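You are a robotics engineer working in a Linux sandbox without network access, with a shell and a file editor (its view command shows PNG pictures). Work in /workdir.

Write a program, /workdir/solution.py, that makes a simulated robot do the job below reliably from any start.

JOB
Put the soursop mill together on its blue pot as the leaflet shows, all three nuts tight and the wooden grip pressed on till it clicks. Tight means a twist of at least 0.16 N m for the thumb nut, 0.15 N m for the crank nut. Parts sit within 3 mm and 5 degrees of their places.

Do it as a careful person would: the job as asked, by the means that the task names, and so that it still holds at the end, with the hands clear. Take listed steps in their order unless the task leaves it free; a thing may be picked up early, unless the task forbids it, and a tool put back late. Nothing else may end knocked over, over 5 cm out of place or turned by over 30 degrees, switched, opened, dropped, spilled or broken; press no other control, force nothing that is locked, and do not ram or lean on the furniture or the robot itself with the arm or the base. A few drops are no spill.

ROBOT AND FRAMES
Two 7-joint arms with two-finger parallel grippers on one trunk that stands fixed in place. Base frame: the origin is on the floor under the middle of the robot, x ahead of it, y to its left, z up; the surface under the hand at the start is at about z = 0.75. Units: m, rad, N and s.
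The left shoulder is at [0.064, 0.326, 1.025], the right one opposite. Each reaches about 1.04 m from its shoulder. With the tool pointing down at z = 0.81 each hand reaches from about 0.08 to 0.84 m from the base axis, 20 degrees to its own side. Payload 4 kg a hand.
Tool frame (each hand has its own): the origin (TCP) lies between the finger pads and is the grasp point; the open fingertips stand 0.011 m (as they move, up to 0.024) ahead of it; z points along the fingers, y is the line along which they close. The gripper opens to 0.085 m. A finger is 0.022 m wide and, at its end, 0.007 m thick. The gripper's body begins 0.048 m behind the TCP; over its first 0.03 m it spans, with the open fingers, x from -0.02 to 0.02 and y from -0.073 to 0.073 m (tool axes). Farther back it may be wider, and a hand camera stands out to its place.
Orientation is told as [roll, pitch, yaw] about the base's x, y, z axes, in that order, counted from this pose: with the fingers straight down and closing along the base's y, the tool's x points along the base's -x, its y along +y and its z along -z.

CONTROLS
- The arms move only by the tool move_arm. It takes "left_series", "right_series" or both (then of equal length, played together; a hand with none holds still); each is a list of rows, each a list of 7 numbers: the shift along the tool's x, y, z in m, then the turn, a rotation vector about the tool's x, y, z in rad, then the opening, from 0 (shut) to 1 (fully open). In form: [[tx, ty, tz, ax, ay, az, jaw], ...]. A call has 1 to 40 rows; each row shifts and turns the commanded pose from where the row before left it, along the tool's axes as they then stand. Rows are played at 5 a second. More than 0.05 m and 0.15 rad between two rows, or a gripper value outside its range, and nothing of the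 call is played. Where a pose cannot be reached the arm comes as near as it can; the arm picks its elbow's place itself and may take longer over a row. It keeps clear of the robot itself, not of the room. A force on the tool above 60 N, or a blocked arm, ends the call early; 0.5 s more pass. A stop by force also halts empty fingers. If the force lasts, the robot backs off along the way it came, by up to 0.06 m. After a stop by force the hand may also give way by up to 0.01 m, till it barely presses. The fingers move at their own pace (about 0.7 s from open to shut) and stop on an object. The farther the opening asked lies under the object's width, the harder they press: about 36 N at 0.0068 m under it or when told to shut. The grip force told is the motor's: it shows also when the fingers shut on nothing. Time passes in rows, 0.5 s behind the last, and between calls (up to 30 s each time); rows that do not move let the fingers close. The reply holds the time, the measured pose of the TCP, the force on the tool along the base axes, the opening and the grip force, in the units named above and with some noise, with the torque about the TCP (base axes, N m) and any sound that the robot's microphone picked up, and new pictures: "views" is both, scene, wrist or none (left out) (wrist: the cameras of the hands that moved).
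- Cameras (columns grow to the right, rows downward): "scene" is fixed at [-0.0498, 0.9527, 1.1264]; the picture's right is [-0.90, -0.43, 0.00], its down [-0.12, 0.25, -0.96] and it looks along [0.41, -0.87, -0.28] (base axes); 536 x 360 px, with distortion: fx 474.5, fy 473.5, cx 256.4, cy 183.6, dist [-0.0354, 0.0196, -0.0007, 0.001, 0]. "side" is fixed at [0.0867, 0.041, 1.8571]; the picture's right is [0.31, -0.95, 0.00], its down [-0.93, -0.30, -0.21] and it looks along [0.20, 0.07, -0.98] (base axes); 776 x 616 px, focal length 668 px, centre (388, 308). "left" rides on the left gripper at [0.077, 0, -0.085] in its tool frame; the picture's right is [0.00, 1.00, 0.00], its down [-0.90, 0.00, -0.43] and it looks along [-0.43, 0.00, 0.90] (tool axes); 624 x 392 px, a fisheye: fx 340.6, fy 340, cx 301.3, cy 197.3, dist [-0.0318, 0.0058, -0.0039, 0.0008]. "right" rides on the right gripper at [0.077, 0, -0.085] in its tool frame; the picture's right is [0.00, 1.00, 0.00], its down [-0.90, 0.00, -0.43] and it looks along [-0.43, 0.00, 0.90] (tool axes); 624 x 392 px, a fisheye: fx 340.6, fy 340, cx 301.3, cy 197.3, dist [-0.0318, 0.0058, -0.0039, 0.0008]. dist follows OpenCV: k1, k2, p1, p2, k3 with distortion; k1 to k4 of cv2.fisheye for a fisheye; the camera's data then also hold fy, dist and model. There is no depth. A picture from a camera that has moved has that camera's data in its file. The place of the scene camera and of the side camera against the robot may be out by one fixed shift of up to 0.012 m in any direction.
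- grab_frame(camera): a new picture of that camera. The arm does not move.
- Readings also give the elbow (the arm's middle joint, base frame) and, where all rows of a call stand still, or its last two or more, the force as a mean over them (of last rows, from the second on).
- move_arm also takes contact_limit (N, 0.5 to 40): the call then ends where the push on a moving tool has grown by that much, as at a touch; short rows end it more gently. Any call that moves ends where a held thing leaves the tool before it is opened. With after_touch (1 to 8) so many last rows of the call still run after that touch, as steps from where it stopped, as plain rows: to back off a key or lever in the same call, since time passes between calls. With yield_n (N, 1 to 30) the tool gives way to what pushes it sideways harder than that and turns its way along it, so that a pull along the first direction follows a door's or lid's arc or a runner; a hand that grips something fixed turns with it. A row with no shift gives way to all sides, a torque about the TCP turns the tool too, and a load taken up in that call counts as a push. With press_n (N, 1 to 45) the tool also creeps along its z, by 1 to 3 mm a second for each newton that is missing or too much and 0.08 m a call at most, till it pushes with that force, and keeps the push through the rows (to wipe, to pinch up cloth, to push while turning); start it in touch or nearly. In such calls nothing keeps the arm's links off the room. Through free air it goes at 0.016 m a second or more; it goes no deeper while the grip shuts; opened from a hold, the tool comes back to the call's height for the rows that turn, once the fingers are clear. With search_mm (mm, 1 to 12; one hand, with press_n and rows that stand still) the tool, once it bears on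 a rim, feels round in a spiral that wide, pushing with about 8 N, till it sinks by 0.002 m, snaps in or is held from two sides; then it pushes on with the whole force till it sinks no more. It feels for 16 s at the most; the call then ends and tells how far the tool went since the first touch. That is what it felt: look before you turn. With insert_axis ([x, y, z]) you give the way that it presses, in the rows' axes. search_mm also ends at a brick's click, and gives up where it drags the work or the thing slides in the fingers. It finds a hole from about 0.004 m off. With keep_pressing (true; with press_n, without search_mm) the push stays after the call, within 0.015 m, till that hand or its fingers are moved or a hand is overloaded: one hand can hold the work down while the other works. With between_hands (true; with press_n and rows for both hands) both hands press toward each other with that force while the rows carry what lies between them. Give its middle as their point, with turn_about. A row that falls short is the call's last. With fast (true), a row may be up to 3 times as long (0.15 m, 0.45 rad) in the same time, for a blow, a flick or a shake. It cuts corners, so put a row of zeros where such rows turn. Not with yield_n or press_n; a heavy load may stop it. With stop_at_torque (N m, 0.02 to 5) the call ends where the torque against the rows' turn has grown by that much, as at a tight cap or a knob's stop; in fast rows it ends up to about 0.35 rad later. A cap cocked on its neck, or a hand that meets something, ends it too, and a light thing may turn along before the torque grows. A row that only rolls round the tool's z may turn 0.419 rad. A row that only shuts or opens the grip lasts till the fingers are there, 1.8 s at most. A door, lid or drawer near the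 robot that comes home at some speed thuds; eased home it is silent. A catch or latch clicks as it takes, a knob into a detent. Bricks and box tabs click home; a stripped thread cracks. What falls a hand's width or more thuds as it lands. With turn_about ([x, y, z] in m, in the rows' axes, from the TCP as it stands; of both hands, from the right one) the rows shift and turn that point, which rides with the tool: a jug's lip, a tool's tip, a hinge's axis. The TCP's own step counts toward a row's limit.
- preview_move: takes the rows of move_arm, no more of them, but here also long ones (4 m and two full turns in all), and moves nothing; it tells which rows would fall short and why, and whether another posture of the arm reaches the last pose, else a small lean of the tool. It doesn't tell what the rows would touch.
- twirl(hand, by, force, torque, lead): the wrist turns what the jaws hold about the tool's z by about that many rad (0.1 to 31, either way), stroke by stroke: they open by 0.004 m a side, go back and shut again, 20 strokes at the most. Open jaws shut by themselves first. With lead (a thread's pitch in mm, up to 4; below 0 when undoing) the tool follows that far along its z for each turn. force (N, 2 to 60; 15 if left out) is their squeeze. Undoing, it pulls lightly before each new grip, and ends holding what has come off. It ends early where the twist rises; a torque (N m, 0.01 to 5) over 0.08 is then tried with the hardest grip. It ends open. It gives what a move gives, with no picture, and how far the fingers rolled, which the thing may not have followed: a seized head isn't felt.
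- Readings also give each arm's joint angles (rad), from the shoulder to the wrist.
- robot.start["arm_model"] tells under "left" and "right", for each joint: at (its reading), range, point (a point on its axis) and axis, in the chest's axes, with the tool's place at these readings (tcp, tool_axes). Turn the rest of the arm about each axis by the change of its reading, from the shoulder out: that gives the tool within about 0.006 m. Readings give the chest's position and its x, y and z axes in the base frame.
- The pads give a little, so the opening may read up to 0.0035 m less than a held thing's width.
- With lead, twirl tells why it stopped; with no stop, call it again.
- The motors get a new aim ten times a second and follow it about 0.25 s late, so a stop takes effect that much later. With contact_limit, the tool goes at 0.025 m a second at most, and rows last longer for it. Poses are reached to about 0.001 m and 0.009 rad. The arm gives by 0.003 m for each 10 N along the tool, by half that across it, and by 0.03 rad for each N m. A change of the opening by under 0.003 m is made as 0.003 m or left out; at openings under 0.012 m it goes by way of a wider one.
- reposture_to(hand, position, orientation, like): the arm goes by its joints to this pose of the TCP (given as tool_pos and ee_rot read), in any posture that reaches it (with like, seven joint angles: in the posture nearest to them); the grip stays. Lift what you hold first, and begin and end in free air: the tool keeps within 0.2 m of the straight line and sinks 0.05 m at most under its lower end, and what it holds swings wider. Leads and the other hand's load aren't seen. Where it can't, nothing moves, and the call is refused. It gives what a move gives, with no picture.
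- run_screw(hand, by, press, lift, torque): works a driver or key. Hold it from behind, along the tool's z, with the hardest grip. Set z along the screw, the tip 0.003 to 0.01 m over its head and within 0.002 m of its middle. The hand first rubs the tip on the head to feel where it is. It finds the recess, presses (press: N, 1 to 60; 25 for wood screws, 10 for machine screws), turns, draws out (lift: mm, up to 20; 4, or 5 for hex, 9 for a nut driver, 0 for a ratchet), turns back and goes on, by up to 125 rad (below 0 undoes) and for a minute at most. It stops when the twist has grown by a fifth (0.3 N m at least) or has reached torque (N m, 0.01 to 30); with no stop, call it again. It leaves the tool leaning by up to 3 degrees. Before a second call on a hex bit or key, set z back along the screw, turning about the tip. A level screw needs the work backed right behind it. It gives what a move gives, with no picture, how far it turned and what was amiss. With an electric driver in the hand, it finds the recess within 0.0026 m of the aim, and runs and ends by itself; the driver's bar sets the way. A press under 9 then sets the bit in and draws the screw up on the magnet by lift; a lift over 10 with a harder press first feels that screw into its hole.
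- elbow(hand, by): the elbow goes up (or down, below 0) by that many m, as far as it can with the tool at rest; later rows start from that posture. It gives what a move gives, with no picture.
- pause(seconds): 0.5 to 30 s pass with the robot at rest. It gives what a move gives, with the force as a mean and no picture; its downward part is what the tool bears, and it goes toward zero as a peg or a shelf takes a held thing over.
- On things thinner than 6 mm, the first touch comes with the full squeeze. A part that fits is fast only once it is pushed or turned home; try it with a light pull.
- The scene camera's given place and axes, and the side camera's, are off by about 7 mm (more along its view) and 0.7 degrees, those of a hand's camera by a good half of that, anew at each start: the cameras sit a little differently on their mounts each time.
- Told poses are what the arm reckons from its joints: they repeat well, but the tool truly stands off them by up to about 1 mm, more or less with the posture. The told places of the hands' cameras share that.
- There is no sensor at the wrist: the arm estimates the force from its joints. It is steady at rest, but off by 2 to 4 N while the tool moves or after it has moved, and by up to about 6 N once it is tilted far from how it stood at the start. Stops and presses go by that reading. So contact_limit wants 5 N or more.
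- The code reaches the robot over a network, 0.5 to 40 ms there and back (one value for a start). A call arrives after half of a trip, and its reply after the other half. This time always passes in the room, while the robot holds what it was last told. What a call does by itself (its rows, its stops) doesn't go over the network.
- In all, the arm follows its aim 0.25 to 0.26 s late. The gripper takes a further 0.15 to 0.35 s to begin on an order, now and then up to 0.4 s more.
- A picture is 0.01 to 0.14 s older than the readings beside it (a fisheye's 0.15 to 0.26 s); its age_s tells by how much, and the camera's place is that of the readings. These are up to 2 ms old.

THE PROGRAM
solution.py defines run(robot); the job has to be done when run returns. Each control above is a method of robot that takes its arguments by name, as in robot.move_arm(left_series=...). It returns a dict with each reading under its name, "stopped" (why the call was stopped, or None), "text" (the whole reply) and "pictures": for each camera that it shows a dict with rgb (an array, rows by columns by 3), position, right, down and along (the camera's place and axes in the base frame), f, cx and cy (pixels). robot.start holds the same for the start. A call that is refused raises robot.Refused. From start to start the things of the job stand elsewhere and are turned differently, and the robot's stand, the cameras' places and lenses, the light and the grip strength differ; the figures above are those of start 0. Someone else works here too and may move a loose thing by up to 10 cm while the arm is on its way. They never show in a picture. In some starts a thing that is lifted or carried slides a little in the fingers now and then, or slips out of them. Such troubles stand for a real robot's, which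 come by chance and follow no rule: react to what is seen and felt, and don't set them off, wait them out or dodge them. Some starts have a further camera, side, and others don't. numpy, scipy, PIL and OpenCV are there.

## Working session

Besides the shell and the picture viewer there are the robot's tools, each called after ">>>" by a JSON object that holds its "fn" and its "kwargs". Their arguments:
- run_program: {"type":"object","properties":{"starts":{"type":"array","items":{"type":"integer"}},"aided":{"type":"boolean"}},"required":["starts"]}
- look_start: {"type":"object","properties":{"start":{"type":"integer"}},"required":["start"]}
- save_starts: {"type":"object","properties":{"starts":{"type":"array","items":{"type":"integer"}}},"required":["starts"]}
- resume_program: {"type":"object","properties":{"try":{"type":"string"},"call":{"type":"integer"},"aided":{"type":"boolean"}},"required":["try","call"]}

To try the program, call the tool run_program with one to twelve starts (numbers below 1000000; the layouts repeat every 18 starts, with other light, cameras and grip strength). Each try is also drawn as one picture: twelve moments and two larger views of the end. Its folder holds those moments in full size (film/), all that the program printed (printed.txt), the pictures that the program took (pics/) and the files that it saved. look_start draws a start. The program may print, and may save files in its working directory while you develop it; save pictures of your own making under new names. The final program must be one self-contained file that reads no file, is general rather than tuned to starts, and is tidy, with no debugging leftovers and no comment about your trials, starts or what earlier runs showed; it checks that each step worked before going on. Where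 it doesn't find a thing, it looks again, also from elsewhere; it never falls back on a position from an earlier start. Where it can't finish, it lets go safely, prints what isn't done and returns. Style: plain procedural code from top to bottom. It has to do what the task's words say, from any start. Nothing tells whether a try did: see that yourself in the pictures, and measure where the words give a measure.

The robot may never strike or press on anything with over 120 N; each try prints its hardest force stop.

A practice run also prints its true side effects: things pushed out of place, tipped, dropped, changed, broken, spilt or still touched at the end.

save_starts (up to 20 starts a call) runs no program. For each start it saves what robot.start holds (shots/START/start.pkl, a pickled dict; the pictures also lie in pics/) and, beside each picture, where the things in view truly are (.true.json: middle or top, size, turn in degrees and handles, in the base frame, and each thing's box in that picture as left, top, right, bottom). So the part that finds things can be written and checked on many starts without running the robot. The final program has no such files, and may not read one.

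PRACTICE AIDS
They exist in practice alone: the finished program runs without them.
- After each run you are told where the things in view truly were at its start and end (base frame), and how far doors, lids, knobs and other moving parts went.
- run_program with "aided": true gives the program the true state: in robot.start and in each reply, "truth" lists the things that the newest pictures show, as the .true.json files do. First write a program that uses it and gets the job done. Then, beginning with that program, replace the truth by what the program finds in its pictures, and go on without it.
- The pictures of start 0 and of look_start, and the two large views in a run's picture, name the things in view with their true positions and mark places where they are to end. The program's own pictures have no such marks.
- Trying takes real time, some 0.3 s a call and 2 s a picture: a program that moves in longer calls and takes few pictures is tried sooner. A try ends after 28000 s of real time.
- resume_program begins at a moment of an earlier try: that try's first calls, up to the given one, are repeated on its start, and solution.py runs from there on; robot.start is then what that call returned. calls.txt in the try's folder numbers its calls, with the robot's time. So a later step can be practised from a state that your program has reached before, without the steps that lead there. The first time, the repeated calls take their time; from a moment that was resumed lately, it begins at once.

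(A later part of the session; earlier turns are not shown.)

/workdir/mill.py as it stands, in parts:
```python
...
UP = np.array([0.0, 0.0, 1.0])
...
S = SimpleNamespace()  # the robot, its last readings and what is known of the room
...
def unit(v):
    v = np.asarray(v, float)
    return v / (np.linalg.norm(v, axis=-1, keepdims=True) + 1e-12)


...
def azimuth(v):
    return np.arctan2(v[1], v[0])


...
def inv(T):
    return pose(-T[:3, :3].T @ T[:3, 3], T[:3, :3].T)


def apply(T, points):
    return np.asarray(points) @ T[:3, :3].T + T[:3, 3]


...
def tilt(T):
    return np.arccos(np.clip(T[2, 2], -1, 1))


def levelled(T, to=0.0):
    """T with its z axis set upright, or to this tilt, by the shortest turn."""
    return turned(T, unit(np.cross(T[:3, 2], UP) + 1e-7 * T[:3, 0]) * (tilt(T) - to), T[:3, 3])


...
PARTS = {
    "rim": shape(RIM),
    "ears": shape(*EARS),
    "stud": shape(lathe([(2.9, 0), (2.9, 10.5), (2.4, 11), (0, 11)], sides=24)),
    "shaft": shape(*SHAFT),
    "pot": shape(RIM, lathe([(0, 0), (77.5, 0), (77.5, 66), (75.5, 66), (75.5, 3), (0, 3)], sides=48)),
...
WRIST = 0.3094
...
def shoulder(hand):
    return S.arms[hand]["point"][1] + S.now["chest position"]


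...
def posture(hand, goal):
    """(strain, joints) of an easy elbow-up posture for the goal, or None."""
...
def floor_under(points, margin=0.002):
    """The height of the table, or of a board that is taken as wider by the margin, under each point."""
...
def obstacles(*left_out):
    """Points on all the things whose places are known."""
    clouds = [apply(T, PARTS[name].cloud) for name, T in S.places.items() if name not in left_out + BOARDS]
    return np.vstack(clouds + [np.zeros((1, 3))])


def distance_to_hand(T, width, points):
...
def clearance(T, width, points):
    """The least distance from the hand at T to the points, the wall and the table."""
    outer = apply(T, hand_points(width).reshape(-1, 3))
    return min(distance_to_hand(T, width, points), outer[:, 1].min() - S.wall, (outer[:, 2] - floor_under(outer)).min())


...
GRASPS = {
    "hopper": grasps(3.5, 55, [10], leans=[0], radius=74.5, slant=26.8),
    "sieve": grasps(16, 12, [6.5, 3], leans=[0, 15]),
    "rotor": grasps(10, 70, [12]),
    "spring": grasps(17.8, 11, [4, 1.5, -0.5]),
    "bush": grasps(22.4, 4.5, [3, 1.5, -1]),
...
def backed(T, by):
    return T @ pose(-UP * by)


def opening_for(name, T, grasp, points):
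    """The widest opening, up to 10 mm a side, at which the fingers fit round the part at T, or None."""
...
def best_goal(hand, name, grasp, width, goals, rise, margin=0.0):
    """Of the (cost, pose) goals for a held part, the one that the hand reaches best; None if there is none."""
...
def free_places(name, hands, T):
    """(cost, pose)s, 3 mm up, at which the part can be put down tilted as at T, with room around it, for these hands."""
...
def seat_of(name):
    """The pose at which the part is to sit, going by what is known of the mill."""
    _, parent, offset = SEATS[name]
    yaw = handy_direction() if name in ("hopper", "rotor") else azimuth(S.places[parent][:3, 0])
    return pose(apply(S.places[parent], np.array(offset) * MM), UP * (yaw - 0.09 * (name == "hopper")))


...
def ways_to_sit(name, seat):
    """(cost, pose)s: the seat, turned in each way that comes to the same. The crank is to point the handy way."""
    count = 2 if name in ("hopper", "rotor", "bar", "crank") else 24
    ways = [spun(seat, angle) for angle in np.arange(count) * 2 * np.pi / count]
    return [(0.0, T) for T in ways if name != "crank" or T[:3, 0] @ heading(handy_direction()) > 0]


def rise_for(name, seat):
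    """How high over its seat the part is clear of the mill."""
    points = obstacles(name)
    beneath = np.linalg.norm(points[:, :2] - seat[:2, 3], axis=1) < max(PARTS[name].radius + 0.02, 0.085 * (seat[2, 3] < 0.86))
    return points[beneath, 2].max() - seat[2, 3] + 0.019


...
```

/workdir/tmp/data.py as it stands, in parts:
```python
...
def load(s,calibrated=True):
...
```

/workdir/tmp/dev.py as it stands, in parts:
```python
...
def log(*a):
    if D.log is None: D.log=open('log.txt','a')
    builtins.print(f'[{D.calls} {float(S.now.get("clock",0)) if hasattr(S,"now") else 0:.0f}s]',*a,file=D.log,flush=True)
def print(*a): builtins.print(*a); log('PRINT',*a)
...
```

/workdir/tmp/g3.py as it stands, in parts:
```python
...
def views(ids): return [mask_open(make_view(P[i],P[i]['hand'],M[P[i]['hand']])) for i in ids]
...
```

```bash
cd /workdir && ls -la runs/038_start54 | head -20; python3 tmp/tn.py 038 2>&1 | cut -c1-130; python3 tmp/sum.py 038 thumb crank_nut grip line | grep -v "^038_start80" | cut -c1-200 | grep -v "take.*down.*down.*down"
```

```text
total 131624
drwxr-xr-x   4 agent agent      4096 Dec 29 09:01 .
drwxr-xr-x 107 agent agent      4096 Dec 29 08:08 ..
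-rw-r--r--   1 agent agent     17193 Jan  1  1970 calls.txt
-rw-r--r--   1 agent agent    282844 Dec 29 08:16 cp_143_hopper.pkl
-rw-r--r--   1 agent agent    282822 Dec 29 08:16 cp_153_sieve.pkl
-rw-r--r--   1 agent agent    283017 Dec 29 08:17 cp_195_sieve.pkl
-rw-r--r--   1 agent agent    282988 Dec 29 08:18 cp_205_rotor.pkl
-rw-r--r--   1 agent agent    283011 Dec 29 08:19 cp_253_rotor.pkl
-rw-r--r--   1 agent agent    282991 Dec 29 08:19 cp_263_spring.pkl
-rw-r--r--   1 agent agent    283021 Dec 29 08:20 cp_304_spring.pkl
-rw-r--r--   1 agent agent    282990 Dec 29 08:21 cp_314_bush.pkl
-rw-r--r--   1 agent agent    283027 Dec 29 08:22 cp_354_bush.pkl
-rw-r--r--   1 agent agent    283002 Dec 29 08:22 cp_364_bar.pkl
-rw-r--r--   1 agent agent    283199 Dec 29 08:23 cp_409_bar.pkl
-rw-r--r--   1 agent agent    283176 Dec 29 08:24 cp_419_first_thumb_nut.pkl
-rw-r--r--   1 agent agent    283404 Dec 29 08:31 cp_478_first_thumb_nut.pkl
-rw-r--r--   1 agent agent    283389 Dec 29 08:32 cp_488_second_thumb_nut.pkl
-rw-r--r--   1 agent agent    283580 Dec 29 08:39 cp_544_second_thumb_nut.pkl
-rw-r--r--   1 agent agent    283567 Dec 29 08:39 cp_554_crank.pkl
038_start54 thumb nut turned 2160+12 rolled 2160-15 then [2.] hop 0.0
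038_start54 thumb nut turned 2160+15 rolled 2160-5 then [1.] hop -3.0
038_start54 crank nut turned 2160+23 rolled 2160-5 then [2.] hop -2.0
038_start56 thumb nut turned 2160+17 rolled 2160-20 then [39.] hop -3.0
038_start56 thumb nut turned 2160+12 rolled 2160-9 then [57.  0.  2.] hop -7.0
038_start56 crank nut turned 2160+25 rolled 2160-9 then [11.] hop 1.0
038_start68 thumb nut turned 2160+18 rolled 2160-25 then [39.] hop -3.0
038_start68 thumb nut turned 2160+17 rolled 2160-15 then [1.] hop -5.0
038_start68 crank nut turned 2160+25 rolled 2160-15 then [11.] hop -2.0
038_start69 thumb nut turned 2160+13 rolled 2160-19 then [20.] hop -1.0
038_start69 thumb nut turned 2160+15 rolled 2160-10 then [57.  0.  1.] hop -4.0
038_start69 crank nut turned 2160+38 rolled 2160-9 then [17.] hop -1.0
038_start70 thumb nut turned 2160+15 rolled 2160-19 then [2.] hop -6.0
038_start70 thumb nut turned 2160+16 rolled 2160+1 then [1.] hop -3.0
038_start70 crank nut turned 2160+25 rolled 2160-9 then [8.] hop -2.0
038_start71 thumb nut turned 2160+14 rolled 2160-30 then [57.  1.  8.] hop -7.0
038_start71 thumb nut turned 2160+16 rolled 2160+18 then [2.] hop -4.0
038_start71 crank nut turned 2160+23 rolled 2160-19 then [2.] hop 2.0
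038_start75 thumb nut turned 2160+14 rolled 2160+1 then [57.  1. 11.] hop -10.0
038_start75 thumb nut turned 2160+16 rolled 2160-5 then [2.] hop -3.0
038_start75 crank nut turned 2160+26 rolled 2160-15 then [1.] hop 7.0
038_start76 thumb nut turned 2160+13 rolled 2160+1 then [39.] hop -5.0
038_start76 thumb nut turned 2160+16 rolled 2160-5 then [30.] hop -5.0
038_start76 crank nut turned 2160+27 rolled 2160-15 then [11.] hop 4.0
038_start80 thumb nut turned 2160+12 rolled 2160+1 then [2.] hop -1.0
038_start80 thumb nut turned 2160+18 rolled 2160+11 then [2.] hop -3.0
038_start81 thumb nut turned 2160+17 rolled 2160+5 then [11.] hop -6.0
038_start81 thumb nut turned 2160+14 rolled 2160-1 then [10.] hop -3.0
038_start81 crank nut turned 2160+40 rolled 2160+15 then [2.] hop 9.0
038_start84 thumb nut turned 2160+12 rolled 2160-20 then [17.] hop -5.0
038_start84 thumb nut turned 2160+16 rolled 2160-11 then [39.] hop -4.0
038_start84 crank nut turned 2160+25 rolled 2160-11 then [11.] hop 0.0
038_start54
 606_crank_nut: S0.18 R.43t42 take625/L15 down 5.7 R.44 take660 6.7@186.5,134.2 FENCE STRADDLE tw15.0 tw14.3 tw8.3! tw0.0! |726 S0.54(0.6,-1.0,t1)
 737_grip: S0.18 R.59 take756 0.0 *775snap PRESSED True |779 S0.50(1.1,0.1,t1)
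 789_line_up: TURN-6.4 STRADDLE |813 <825 RINT The mill is together.>
038_start55
038_start56
 653_crank_nut: S0.13 R.56 take672 6.1 FENCE STRADDLE tw15.0 tw13.8 tw8.8! tw0.2! |736 S0.55(0.3,-0.4,t1)
 747_grip: S0.19 R.57 take765/L15 0.3 PRESSED False |789 S0.54(0.1,0.9,t1) STRADDLE *807snap PRESSED True |811 S0.50(0.4,-0.1,t1)
 822_line_up: TURN-7.1 STRADDLE |846 <858 RINT The mill is together.>
038_start68
 639_crank_nut: S0.16 R.59 take657 6.0 FENCE STRADDLE tw15.0 tw14.1 tw8.3! tw0.2! |723 S0.58(0.4,-0.3,t2)
 734_grip: S0.23 R.59 take752 0.4 PRESSED False |776 S0.48(0.3,0.7,t2) STRADDLE *795snap PRESSED True |799 S0.50(0.4,-0.8,t2)
 810_line_up: <824 RINT The mill is together.>
038_start69
 1079_crank_nut: S0.16 R.53 take1097 5.6 FENCE STRADDLE tw15.0 tw13.8 tw8.8! tw0.3! |1163 S0.51(0.7,-0.9,t1)
 1174_grip: S0.25 R.37 take1193 0.3 PRESSED False |1219 S0.46(0.6,1.0,t2) STRADDLE *1237snap PRESSED True |1241 S0.46(0.6,0.3,t2)
 1252_line_up: TURN-3.5 STRADDLE |1276 <1288 RINT The mill is together.>
038_start70
 1334_crank_nut: S0.10 R.42 take1352 6.2 FENCE STRADDLE tw15.0 tw13.8 tw8.8! tw0.1! |1418 S0.42(0.3,0.2,t0)
 1429_grip: S0.19 R.50 take1447/L15 0.5 *1466snap PRESSED True |1470 S0.38(0.2,-1.3,t1)
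 1480_line_up: TURN-4.0 STRADDLE |1504 <1516 RINT The mill is together.>
038_start71
 761_crank_nut: S0.12 R.59 take779 8.6 6.1@-1.0,-0.5 FENCE STRADDLE tw15.0 tw13.6 tw8.8! tw0.0! |853 S0.50(0.4,-0.6,t1)
 864_grip: S0.19 R.54 take882/L15 13.5 PRESSED False |906 S0.53(0.7,0.7,t2) STRADDLE *924snap PRESSED True |928 S0.54(0.5,-0.6,t2)
 939_line_up: TURN-8.2 STRADDLE |963 <975 RINT The mill is together.>
038_start75
 691_crank_nut: S0.12 R.45t43 take709/L45 down 7.1 R.47 take741 6.3@118.5,203.2 FENCE STRADDLE tw15.0 tw14.1 tw8.3! tw0.0! |807 S0.57(0.3,0.4,t0)
 818_grip: S0.19 R.62 take837 0.7 PRESSED False |861 S0.54(0.8,-0.3,t2) STRADDLE *879snap PRESSED True |883 S0.52(0.1,-1.2,t2)
 894_line_up: TURN-11.1 STRADDLE |918 <930 RINT The mill is together.>
038_start76
 733_crank_nut: S0.14 R.54(e3) take755 7.0 FENCE STRADDLE tw15.0 tw14.1 tw8.3! tw0.2! |825 S0.53(0.3,0.3,t1)
 836_grip: S0.22 R.44(e3) take854 -0.5 PRESSED False |878 S0.51(0.2,-1.1,t3) STRADDLE *896snap PRESSED True |900 S0.50(0.6,-1.6,t2)
 911_line_up: TURN-6.2 STRADDLE |935 <947 RINT The mill is together.>
038_start81
 673_crank_nut: S0.12 R.56 take691 9.6 8.3@-1.5,0.8 FENCE STRADDLE tw15.0 tw14.7 tw8.3! tw0.0! |760 S0.53(0.3,-0.6,t0)
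 771_grip: S0.19 R.57 take790 0.5 *809snap PRESSED True |813 S0.49(1.1,-0.3,t2)
 823_line_up: TURN-13.3 STRADDLE |847 <859 RINT The mill is together.>
038_start84
 613_crank_nut: S0.12 R.38t42 take635/L30 down 5.9 R.53 take670 5.9@-80.1,203.3 FENCE STRADDLE tw15.0 tw14.7 tw7.9! tw0.2! |735 S0.48(0.5,-0.9,t1)
 746_grip: S0.19 R.57 take765 0.1 *784snap PRESSED True |788 S0.42(0.3,-1.8,t2)
 798_line_up: TURN-4.4 STRADDLE |822 <834 RINT The mill is together.>
```

```bash
cd /workdir && cat > tmp/q3.py <<'EOF'
import sys,glob,pickle,re; sys.path.insert(0,'/workdir')
from mill import *
np.set_printoptions(precision=1,suppress=True,linewidth=200)
def stream(f):
    with open(f,'rb') as h:
        while True:
            try: yield pickle.load(h)
            except EOFError: return
for run in sorted(glob.glob('/workdir/runs/037*')+glob.glob('/workdir/runs/038*')):
    L=open(run+'/log.txt').read().split('\n')
    for r in stream(run+'/views.pkl'):
        if r['id'][1]>(600 if '037' in run else 260): break
        h=r['held']
        if h and h.name=='hopper':
            t=[x for x in r['truth'] if x['name']=='mill hopper']; p=[x for x in r['truth'] if x['name']=='enamel catch pot']
            T=r['reading']@h.pose; c=apply(T,PARTS['hopper'].middle); e=(np.array(t[0]['centre'])-c)*1000
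            rad=unit((r['reading'][:3,3]-T[:3,3])*[1,1,0]); tan=np.cross(UP,rad)
            l=[x for x in L if x.startswith(f"[{r['id'][1]} ") and 'inhand' in x]
            nxt=[re.search(r'short (\S+)',x)[1] for x in L if 'lower hopper' in x and 0<int(x[1:].split()[0])-r['id'][1]<5]
            print(run[-11:],r['id'][1],f"w{r['width']*1000:.1f} err rad {e@rad:.1f} tan {e@tan:.1f} z {e[2]:.1f} tilt {t[0]['tilt']}",'pot',((np.array(p[0]['centre'][:2])-r['places']['pot'][:2,3])*1000) if p else '',l[0].split('score')[1] if l else '',nxt,'grasp az',round(np.degrees(azimuth(inv(h.pose)[:3,3]))))
EOF
python3 tmp/q3.py; cat > tmp/q2.py <<'EOF'
import sys,glob,json,pickle,collections; sys.path.insert(0,'/workdir')
from mill import *
st=pickle.load(open('/workdir/runs/038_start55/cp_179_hopper.pkl','rb'))[1]; vars(S).update(st)
T=S.places['hopper']; print(T.round(3))
for hands in ({'left'},{'left','right'}):
    pl=free_places('hopper',hands,levelled(T)); print(len(pl),[ (round(c,2),P[:3,3].round(3)) for c,P in pl[::12]])
print(sum(opening_for('hopper',T,g,obstacles('hopper')) is not None for g in GRASPS['hopper']))
st=pickle.load(open('/workdir/runs/038_start80/cp_841_crank_nut.pkl','rb'))[1]; vars(S).update(st)
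n='crank nut'; seat=seat_of(n); rise=rise_for(n,seat); ways=ways_to_sit(n,seat); print(seat.round(3),np.degrees(tilt(seat)),rise)
g=GRASPS[n]; print([round(np.degrees(np.pi-tilt(ways[0][1]@x.pose)),1) for x in g if np.pi-tilt(x.pose)<0.01][:3])
for up in (0,0.02,rise): print(np.linalg.norm(seat[:3,3]+UP*(up+0.009+0.02+WRIST)-shoulder('right')))
EOF
python3 tmp/q2.py
```

```text
037_start58 251 w3.2 err rad -0.1 tan -1.9 z -0.3 tilt 2 pot [0.1 0.8]  0.32 px 3.4 d [-0.5  0.4  2.2] [-0.3  0.1 -0.5] ['5.9'] grasp az 150
037_start58 296 w3.2 err rad 0.3 tan -2.7 z -0.4 tilt 1 pot [0.1 0.3]  0.37 px 5.0 d [1.  0.4 1.7] [-0.4  1.2 -1. ] ['5.3'] grasp az 150
037_start58 345 w2.8 err rad 0.0 tan -2.6 z 1.8 tilt 2 pot [ 3.7 -2.4]  0.38 px 1.9 d [-0.3 -0.1  1.1] [-0.  -0.  -0.2] ['5.3'] grasp az 150
037_start58 438 w2.8 err rad 0.3 tan -3.8 z 1.5 tilt 3 pot [ 3.8 -5.1]  0.37 px 1.5 d [-0.4 -0.1  0.8] [ 0.  -0.1 -0.1] ['4.8'] grasp az 150
037_start58 507 w2.8 err rad -0.2 tan -3.6 z 1.4 tilt 4 pot [ 3.8 -5.1]  0.35 px 2.0 d [-0.7 -0.1  1. ] [ 0.  -0.4 -0.1] ['6.4'] grasp az 150
037_start58 550 w4.9 err rad -0.9 tan -0.2 z -0.0 tilt 0 pot [-0.2  0.4]  0.37 px 0.9 d [-0.1  0.   0.6] [-0.1 -0.  -0. ] ['0.3'] grasp az 135
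038_start54 136 w3.2 err rad -0.2 tan 2.6 z -1.2 tilt 1 pot [-0.2  0.6]  0.38 px 5.9 d [0.1 1.2 1.4] [-0.6 -0.3  0.5] ['0.2'] grasp az -150
038_start55 147 w3.6 err rad 0.4 tan 2.8 z -1.4 tilt 2 pot [0.7 0.4]  0.30 px 6.6 d [-0.2  1.   2.4] [-0.5 -0.5  0.5] ['4.0'] grasp az -150
038_start56 178 w3.2 err rad -0.3 tan 1.3 z -0.8 tilt 2 pot [ 0.9 -0.1]  0.28 px 5.7 d [-0.4  0.8  2.1] [-0.4 -0.5  0.4] ['-1.2'] grasp az -150
038_start68 137 w3.2 err rad 0.6 tan -2.7 z -1.8 tilt 1 pot [-0.1  0. ]  0.36 px 6.0 d [-0.8  0.5  2.4] [-0.4  0.3 -1.1] ['3.3'] grasp az 105
038_start69 218 w4.8 err rad 0.0 tan -0.0 z -0.4 tilt 1 pot [-0.1 -0.8]  0.30 px 2.7 d [-0.4 -0.2  1.5] [-0.2 -0.1 -0.1] ['0.0'] grasp az -135
038_start70 140 w4.8 err rad -1.0 tan 0.4 z 0.6 tilt 0 pot [ 0.8 -0.4]  0.34 px 1.6 d [ 0.1 -0.1  0.7] [-0.1  0.   0. ] ['-0.2'] grasp az 135
038_start71 216 w3.2 err rad 0.3 tan 2.5 z -1.9 tilt 2 pot [-0.6  0.5]  0.33 px 6.6 d [0.2 1.5 1.8] [-0.7 -0.2  0.3] ['0.0'] grasp az 120
038_start75 139 w3.3 err rad 0.3 tan 2.9 z -0.6 tilt 1 pot [0.  0.1]  0.43 px 5.6 d [0.2 1.4 1.8] [-0.7 -0.1  0.3] ['-0.2'] grasp az -150
038_start76 174 w4.9 err rad 0.6 tan -1.5 z -0.8 tilt 0 pot [-0.6  1.3]  0.37 px 2.4 d [-0.1 -0.3  1.3] [ 0.   0.  -0.1] ['0.9'] grasp az -90
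038_start80 137 w3.2 err rad 1.4 tan 1.7 z 0.3 tilt 1 pot [ 0.2 -1.1]  0.38 px 3.2 d [0.3 0.7 1. ] [-0.4  0.   0.2] ['0.6'] grasp az -150
038_start81 137 w3.2 err rad 0.5 tan -2.2 z -0.7 tilt 1 pot [-0.4  0.4]  0.40 px 4.1 d [-0.2  1.3  1. ] [-0.8  0.3 -0.6] ['0.1'] grasp az 105
038_start84 141 w3.3 err rad 0.7 tan -2.3 z -0.1 tilt 1 pot [ 0.3 -0.5]  0.35 px 4.9 d [-0.8  0.8  1.5] [-0.5  0.2 -1.2] ['-0.6'] grasp az 150
[[ 0.314 -0.948  0.046  0.507]
 [ 0.949  0.313 -0.027  0.052]
 [ 0.011  0.052  0.999  0.805]
 [ 0.     0.     0.     1.   ]]
0 []
0 []
18
[[ 0.072 -0.997  0.     0.562]
 [ 0.997  0.072  0.     0.144]
 [ 0.     0.     1.     0.903]
 [ 0.     0.     0.     1.   ]] 0.0 0.028688835542194795
[np.float64(0.0), np.float64(0.0), np.float64(0.0)]
0.727624094448022
0.7338282305263104
0.7366764889785322
```

```bash
cd /workdir && grep -n "spring" runs/038_start69/log.txt | grep "recognise\|fit spring\|PRINT" | cut -c1-190 | head -20; cat tmp/fits.py | head -40; cat src/e_fit.py | head -36; sed -n '/^def match/,/^def /p' src/d_vision.py src/e_fit.py; sed -n '/^def contour/,/^def /p' src/d_vision.py src/b_shape.py
```

```text
11:[112 214s]   recognise spring [106, 109, 112] 0.38 [ 460.  -243.9  749.5] tilt 0.0@71 yaw -109.2 TRUE-ME [-1.  -2.1 -2.3] tilt 90 yaw -180.0
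75:[363 612s]   recognise spring [357, 360, 363] 0.41 [ 460.2 -244.8  750. ] tilt 0.0@68 yaw -112.2 TRUE-ME [-1.2 -1.3 -2.7] tilt 90 yaw -180.0
77:[367 619s]   fit spring [367] [ 460.9 -244.9  750. ] tilt 0.0@142 yaw -112.2 d [ 0.8 -0.2 -0. ] m [0.29] TRUE-ME [-1.9 -1.1 -2.7] tilt 90 yaw -180.0
78:[371 624s] PRINT Trouble: the fingers missed the spring.
84:[395 665s]   recognise spring [389, 392, 395] 0.40 [ 457.  -246.7  750.1] tilt 0.0@40 yaw -139.6 TRUE-ME [-0.   1.7 -2.8] tilt 90 yaw 173.0
86:[399 672s]   fit spring [399] [ 455.9 -247.2  750.1] tilt 0.0@94 yaw -139.6 d [-1.1 -0.5  0. ] m [0.24] TRUE-ME [ 1.1  2.2 -2.8] tilt 90 yaw 173.0
87:[403 677s] PRINT Trouble: the fingers missed the spring.
93:[427 718s]   recognise spring [421, 424, 427] 0.43 [ 458.5 -247.   749.9] tilt 0.0@91 yaw -89.5 TRUE-ME [-1.5 -1.  -2.6] tilt 90 yaw 176.0
95:[431 725s]   fit spring [431] [ 459.9 -246.9  749.9] tilt 0.0@74 yaw -89.5 d [1.4 0.1 0. ] m [0.27] TRUE-ME [-2.9 -1.1 -2.6] tilt 90 yaw 176.0
96:[435 730s] PRINT Trouble: the fingers missed the spring.
102:[462 775s]   recognise spring [456, 459, 462] 0.42 [ 456.4 -258.1  758.7] tilt 90.0@91 yaw 91.4 TRUE-ME [-0.2 -0.6 -0.7] tilt 90 yaw -178.0
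104:[466 781s]   fit spring [466] [ 456.6 -257.9  758.7] tilt 90.0@91 yaw -88.1 d [ 0.1  0.2 -0. ] m [0.43] TRUE-ME [-0.3 -0.8 -0.7] tilt 90 yaw -178.0
110:[479 803s] PRINT Trouble: the spring slipped out of the fingers.
117:[537 889s]   recognise spring [531, 534, 537] 0.41 [ 603.5 -407.7  766.7] tilt 90.0@145 yaw 144.5 TRUE-ME [ 0.3 -0.5 -0.7] tilt 90 yaw 53.0
119:[541 897s]   fit spring [541] [ 603.6 -408.   766.7] tilt 90.0@144 yaw 142.5 d [ 0.2 -0.3 -0. ] m [0.43] TRUE-ME [ 0.1 -0.3 -0.7] tilt 90 yaw 53.0
128:[576 947s]   recognise spring [570, 573, 576] 0.40 [ 584.2 -390.8  758.6] tilt 0.0@-113 yaw 67.3 TRUE-ME [-0.2 -1.2 -0.4] tilt 180 yaw -179.0
130:[580 954s]   fit spring [580] [ 584.1 -391.3  758.6] tilt 0.0@162 yaw 67.3 d [-0.1 -0.5 -0. ] m [0.46] TRUE-ME [-0.1 -0.7 -0.4] tilt 180 yaw -179.0
# contact sheet of fits: run dir, cols, selectors (call numbers or name)
import sys,pickle; sys.path.insert(0,'/workdir'); sys.path.insert(0,'/workdir/tmp')
from geo import *
def stream(f):
    out=[]
    with open(f,'rb') as h:
        while True:
            try: out.append(pickle.load(h))
            except EOFError: return out
_V={}
def views_of(run):
    if run not in _V: _V[run]={r['id'][1]:r for r in stream(run+'/views.pkl')}
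    return _V[run]
def view_of(r,P=None):
    rgb=r['rgb'].astype(np.float32)
    v=SimpleNamespace(hand=r['id'][2],id=r['id'],tool=r['reading'],pose=r['reading']@CAMERA@r['mount'],rgb=rgb,smooth=cv2.GaussianBlur(rgb,(0,0),0.6),focal=r['focal'],centre=r['centre'],dist=r['dist'],usable=np.ones(rgb.shape[:2],np.uint8),edges=edge_directions(cv2.GaussianBlur(rgb,(0,0),0.6)),rec=r)
    mask_fingers(v,r['width'])
    if P is not None: v.pose=P
    return v
if __name__=='__main__':
    run=glob.glob('/workdir/runs/'+sys.argv[1]+'*')[0]; cols=int(sys.argv[2]); sel=sys.argv[3:]; ims=[]; size=1500//cols
    for c,name,T,vs in stream(run+'/fits.pkl'):
        if sel and not any(s==str(c) or s==name or ('-' in s and int(s.split('-')[0])<=c<=int(s.split('-')[1])) for s in sel): continue
        for id,P in vs:
            v=view_of(views_of(id[0] if os.path.exists(id[0]) else run)[id[1]],P); v.rgb=v.rgb*(0.75+0.25*v.usable[...,None])
            im=overlay(v,[(PARTS[name],T)],size=size); cv2.putText(im,f'{c} {name} v{id[1]}',(3,14),0,0.45,(0,255,255),1); ims.append(im)
    sheet(ims,cols)
def match(name, T, views, screens=(), spread=1.2):
    """The share of the part's visible edges that lie on edges of the views (0 to 1)."""
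    part, found, sought = PARTS[name], 0.0, 0.15 * len(views)
    for view in views:
        index, weights = contour(part, T, view, 160, screens)
        if len(index):
            pixels, normals = pixels_and_normals(view, apply(T, part.points[index]), part.tangents[index] @ T[:3, :3].T)
            weights = weights * in_sight(view, pixels)
            found += (nearest_edges(view, pixels, normals, spread)[1] * weights).sum()
            sought += 0.85 * weights.sum()
    return found / sought


def fit(name, start, views, slack, spreads=(4, 3, 2, 1.5, 1, 1), screens=(), prior=None, about=None):
    """The pose near start that lays the part's edges on those of the views.

    slack tells how far it may well shift along, and turn about, each axis (from prior, if that is given).
    """
    part, T = PARTS[name], start
    prior = start if prior is None else prior
    about = part.middle if about is None else np.asarray(about)
    stiffness = 1 / np.array(slack, float) ** 2
    for spread in spreads:
        centre = apply(T, about)
        H, b = np.diag(stiffness), -stiffness * np.r_[centre - apply(prior, about), turn_of(T @ inv(prior))]
        for view in views:
            index, weights = contour(part, T, view, 200, screens)
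            if len(index):
                offset, weights, J = edge_equations(view, apply(T, part.points[index]), part.tangents[index] @ T[:3, :3].T,
                                                    weights * 90 / (spread + 0.5), spread, centre)
                H, b = H + J.T @ (J * weights[:, None]), b + J.T @ (weights * offset)
        step = np.linalg.solve(H, b)
        T = shifted(turned(T, step[3:], centre), step[:3])
    return T


def match(name, T, views, screens=(), spread=1.2):
    """The share of the part's visible edges that lie on edges of the views (0 to 1)."""
    part, found, sought = PARTS[name], 0.0, 0.15 * len(views)
    for view in views:
        index, weights = contour(part, T, view, 160, screens)
        if len(index):
            pixels, normals = pixels_and_normals(view, apply(T, part.points[index]), part.tangents[index] @ T[:3, :3].T)
            weights = weights * in_sight(view, pixels)
            found += (nearest_edges(view, pixels, normals, spread)[1] * weights).sum()
            sought += 0.85 * weights.sum()
    return found / sought


def fit(name, start, views, slack, spreads=(4, 3, 2, 1.5, 1, 1), screens=(), prior=None, about=None):
def contour(part, T, view, most=250, screens=()):
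    """Indices and weights of the part's edge points that the view sees, past the screening (part, pose)s."""
    eye = apply(inv(T), view.pose[:3, 3])
    rays = unit(eye - part.points)
    f1, f2 = (rays * part.n1).sum(1) > 0, (rays * part.n2).sum(1) > 0
    weights = part.weights * np.linalg.norm(np.cross(rays, part.tangents), axis=1) * np.where(f1 != f2, 1.0, 0.6)
    index = np.flatnonzero((f1 != f2) | (part.sharp & f1))
    total = np.cumsum(weights[index])
    index, count = np.unique(index[np.searchsorted(total, (np.arange(most) + 0.5) * total[-1] / most)],
                             return_counts=True)
    seen = ~hidden(part, eye, part.points[index])
    for other, place in screens:
        back = inv(place)
        seen &= ~hidden(other, apply(back, view.pose[:3, 3]), apply(back @ T, part.points[index]))
    return index[seen], count[seen] / most
```

```bash
cd /workdir && cat > tmp/q2.py <<'EOF'
import sys,glob,json,pickle,collections; sys.path.insert(0,'/workdir')
from mill import *
np.set_printoptions(precision=3,suppress=True,linewidth=200)
def show(T): return f'{(T[:3,3]*1000).round(0)} tilt {np.degrees(tilt(T)):.1f}@{np.degrees(azimuth(T[:3,2])):.0f} yaw {np.degrees(azimuth(T[:3,0])):.1f}'
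for cp in ('591','763'):
  st=pickle.load(open(f'/workdir/runs/038_start70/cp_{cp}_crank.pkl','rb'))[1]; vars(S).update(st)
  n='crank'; T=S.places[n]; print(show(T),apply(T,PARTS[n].cloud)[:,2].min(),floor_under(T[None,:3,3])); points=obstacles(n)
  for g in GRASPS[n]:
    if g.width>0.009: continue
    goal=T@g.pose
    if goal[2,2]>-0.45: continue
    op=opening_for(n,T,g,points); h=posture('right',backed(goal,0.06))
    places=free_places(n,{'right'},levelled(T))
    print(round(np.degrees(np.pi-tilt(goal))),'floor',round(clearance(goal,g.width,np.zeros((1,3)))*1000,1),'own',[round(distance_to_hand(goal,g.width+r,apply(T,PARTS[n].cloud))*1000,1) for r in (0.02,0.008)],op,h and round(h[0],2),len(places),best_goal('right',n,inv(g.pose),g.width,places,0.05,0.0015) is not None)
EOF
python3 tmp/q2.py; grep "recognise crank \|set_down\|lower crank" runs/038_start70/log.txt | cut -c1-170 | head -12;  grep "recognise crank \|take right crank" runs/038_start70/log.txt | cut -c1-170 | tail -12
```

```text
[ 357. -371.  761.] tilt 82.4@180 yaw -90.9 0.7456925742909667 [0.75]
38 floor -0.8 own [np.float64(3.7), np.float64(2.1)] None None 60 True
38 floor 0.4 own [np.float64(3.9), np.float64(2.9)] None None 60 True
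23 floor 1.4 own [np.float64(2.5), np.float64(0.6)] 0.028 None 60 True
23 floor 2.8 own [np.float64(3.4), np.float64(1.3)] 0.028 None 60 True
23 floor 1.4 own [np.float64(2.5), np.float64(0.6)] 0.028 None 60 False
23 floor 2.8 own [np.float64(3.4), np.float64(1.3)] 0.028 None 60 False
38 floor -0.8 own [np.float64(3.7), np.float64(2.1)] None None 60 True
38 floor 0.4 own [np.float64(3.9), np.float64(2.9)] None None 60 True
[ 460. -523.  766.] tilt 90.0@119 yaw -150.8 0.75 [0.75]
45 floor -0.4 own [np.float64(3.7), np.float64(2.1)] None None 60 True
45 floor 0.7 own [np.float64(3.9), np.float64(2.9)] None None 60 True
31 floor 1.6 own [np.float64(2.5), np.float64(0.6)] 0.028 None 60 True
31 floor 2.9 own [np.float64(3.4), np.float64(1.3)] 0.028 None 60 True
31 floor 1.6 own [np.float64(2.5), np.float64(0.6)] 0.028 None 60 False
31 floor 2.9 own [np.float64(3.4), np.float64(1.3)] 0.028 None 60 False
45 floor -0.4 own [np.float64(3.7), np.float64(2.1)] None None 60 True
45 floor 0.7 own [np.float64(3.9), np.float64(2.9)] None None 60 True
[89 165s] set_down right grip
[461 761s] set_down left first thumb nut
[611 1362s]   recognise crank [605, 608, 611] 0.63 [ 358.5 -370.8  762. ] tilt 91.2@180 yaw -90.3 TRUE-ME [-0.3  1.  -1.4] tilt 90 yaw -90.0
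[623 1388s] set_down right crank
[629 1396s]   lower crank short 6.7 [ 460.6 -522.9] F [-0.2  1.1  0.7]
[643 1419s]   recognise crank [637, 640, 643] 0.54 [ 460.  -523.3  765.5] tilt 90.0@119 yaw -150.5 TRUE-ME [ 0.9  1.1 -2.6] tilt 90 yaw -150.0
[655 1444s] set_down right crank
[661 1451s]   lower crank short 5.0 [ 460.4 -523.6] F [-0.2  0.1  0.1]
[675 1473s]   recognise crank [669, 672, 675] 0.51 [ 460.1 -524.   765.4] tilt 90.0@119 yaw -150.6 TRUE-ME [ 0.8  0.7 -2.4] tilt 90 yaw -150.0
[687 1499s] set_down right crank
[693 1506s]   lower crank short 4.8 [ 460.1 -524. ] F [-0.7  0.8  1.6]
[707 1528s]   recognise crank [701, 704, 707] 0.53 [ 460.7 -523.6  762. ] tilt 90.5@119 yaw -150.7 TRUE-ME [ 0.3  0.3 -1.2] tilt 90 yaw -151.0
[1124 2236s]   recognise crank [1118, 1121, 1124] 0.51 [ 459.9 -524.8  765.4] tilt 90.0@117 yaw -153.1 TRUE-ME [ 0.9  0.2 -2.5] tilt 90 yaw -153.0
[1124 2236s] take right crank lean 90 tooltilt 6 cost 0.0 room 20
[1156 2284s]   recognise crank [1150, 1153, 1156] 0.50 [ 460.8 -525.   765.5] tilt 90.0@116 yaw -153.6 TRUE-ME [ 1.1  0.1 -2.5] tilt 90 yaw -153.0
[1156 2284s] take right crank lean 90 tooltilt 6 cost 0.0 room 20
[1188 2338s]   recognise crank [1182, 1185, 1188] 0.50 [ 459.6 -525.4  765.6] tilt 90.0@116 yaw -154.1 TRUE-ME [ 1.2  0.2 -2.6] tilt 90 yaw -154.0
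[1188 2338s] take right crank lean 90 tooltilt 6 cost 0.0 room 20
[1220 2392s]   recognise crank [1214, 1217, 1220] 0.50 [ 460.8 -524.   762.1] tilt 86.9@116 yaw -153.8 TRUE-ME [ 0.2  0.  -1.9] tilt 90 yaw -154.0
[1220 2392s] take right crank lean 60 tooltilt 27 cost 1.0 room 20
[1302 2528s]   recognise crank [1296, 1299, 1302] 0.61 [ 592.5 -546.7  750.7] tilt 0.0@31 yaw 45.8 TRUE-ME [-0.3 -0.6 -0.7] tilt 0 yaw 46.0
[1302 2528s] take right crank lean 0 tooltilt 0 cost 0.2 room 20
[1352 2617s]   recognise crank nut [1346, 1349, 1352] 0.42 [ 527.4 -242.   758.9] tilt 0.0@-69 yaw 10.4 TRUE-ME [-0.4 -0.  -0.8] tilt 0 yaw -110.0
[1352 2617s] take right crank nut lean 0 tooltilt 0 cost 0.0 room 20
```

```bash
cd /workdir && python3 - <<'EOF'
import re
s=open('tmp/geo.py').read()
print(s[:1500])
EOF
python3 tmp/fits.py 038_start69 6 363 395 462 576
```

```text
# dev: joint fit of geometry parameters, pose and mount
import sys,pickle; sys.path.insert(0,'/workdir')
from mill import *
np.set_printoptions(precision=3,suppress=True,linewidth=200)
def overlay(view,items,half=None,size=500,centre=None):
    pts=[]
    for part,T in items:
        i,w=contour(part,T,view,600); pts.append(project(view,apply(T,part.points[i])))
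    allp=np.vstack(pts); c=(allp.min(0)+allp.max(0))/2 if centre is None else centre
    half=half or np.ptp(allp,axis=0).max()*0.6+4
    s=size/(2*half); A=np.array([[-s,0,size/2+s*c[0]],[0,-s,size/2+s*c[1]]])
    im=cv2.warpAffine(np.clip(255*(view.rgb/255)**0.8,0,255).astype(np.uint8)[:,:,::-1].copy(),A,(size,size),flags=cv2.INTER_CUBIC)
    for k,p in enumerate(pts):
        for q in p@A[:,:2].T+A[:,2]: cv2.circle(im,(int(q[0]*16),int(q[1]*16)),12,[(0,255,0),(255,0,255),(255,255,0)][k%3],-1,cv2.LINE_AA,4)
    return im
def sheet(ims,cols,out='/workdir/tmp/m.png'):
    ims=list(ims)
    while len(ims)%cols: ims.append(ims[0]*0)
    cv2.imwrite(out,np.vstack([np.hstack(ims[i:i+cols]) for i in range(0,len(ims),cols)]))
def tri_uv(part,i): pass
def geofit(make,g,T,views,free=(),mounts=None,prior=(.01,.01,.01,.2,.2,.2),spreads=(4,3,2,1.5,1,1,.8,.8),perview=0,fitmount=False,verbose=True):
    g=dict(g); T=T.copy(); free=list(free); nv=len(views); D=[np.eye(4) for v in views]; M=np.eye(4); T0=T.copy(); acc=np.zeros((nv,6))
    base=[v.pose.copy() for v in views]
    for sp in spreads:
        part=make(**g); dparts=[]
  
```

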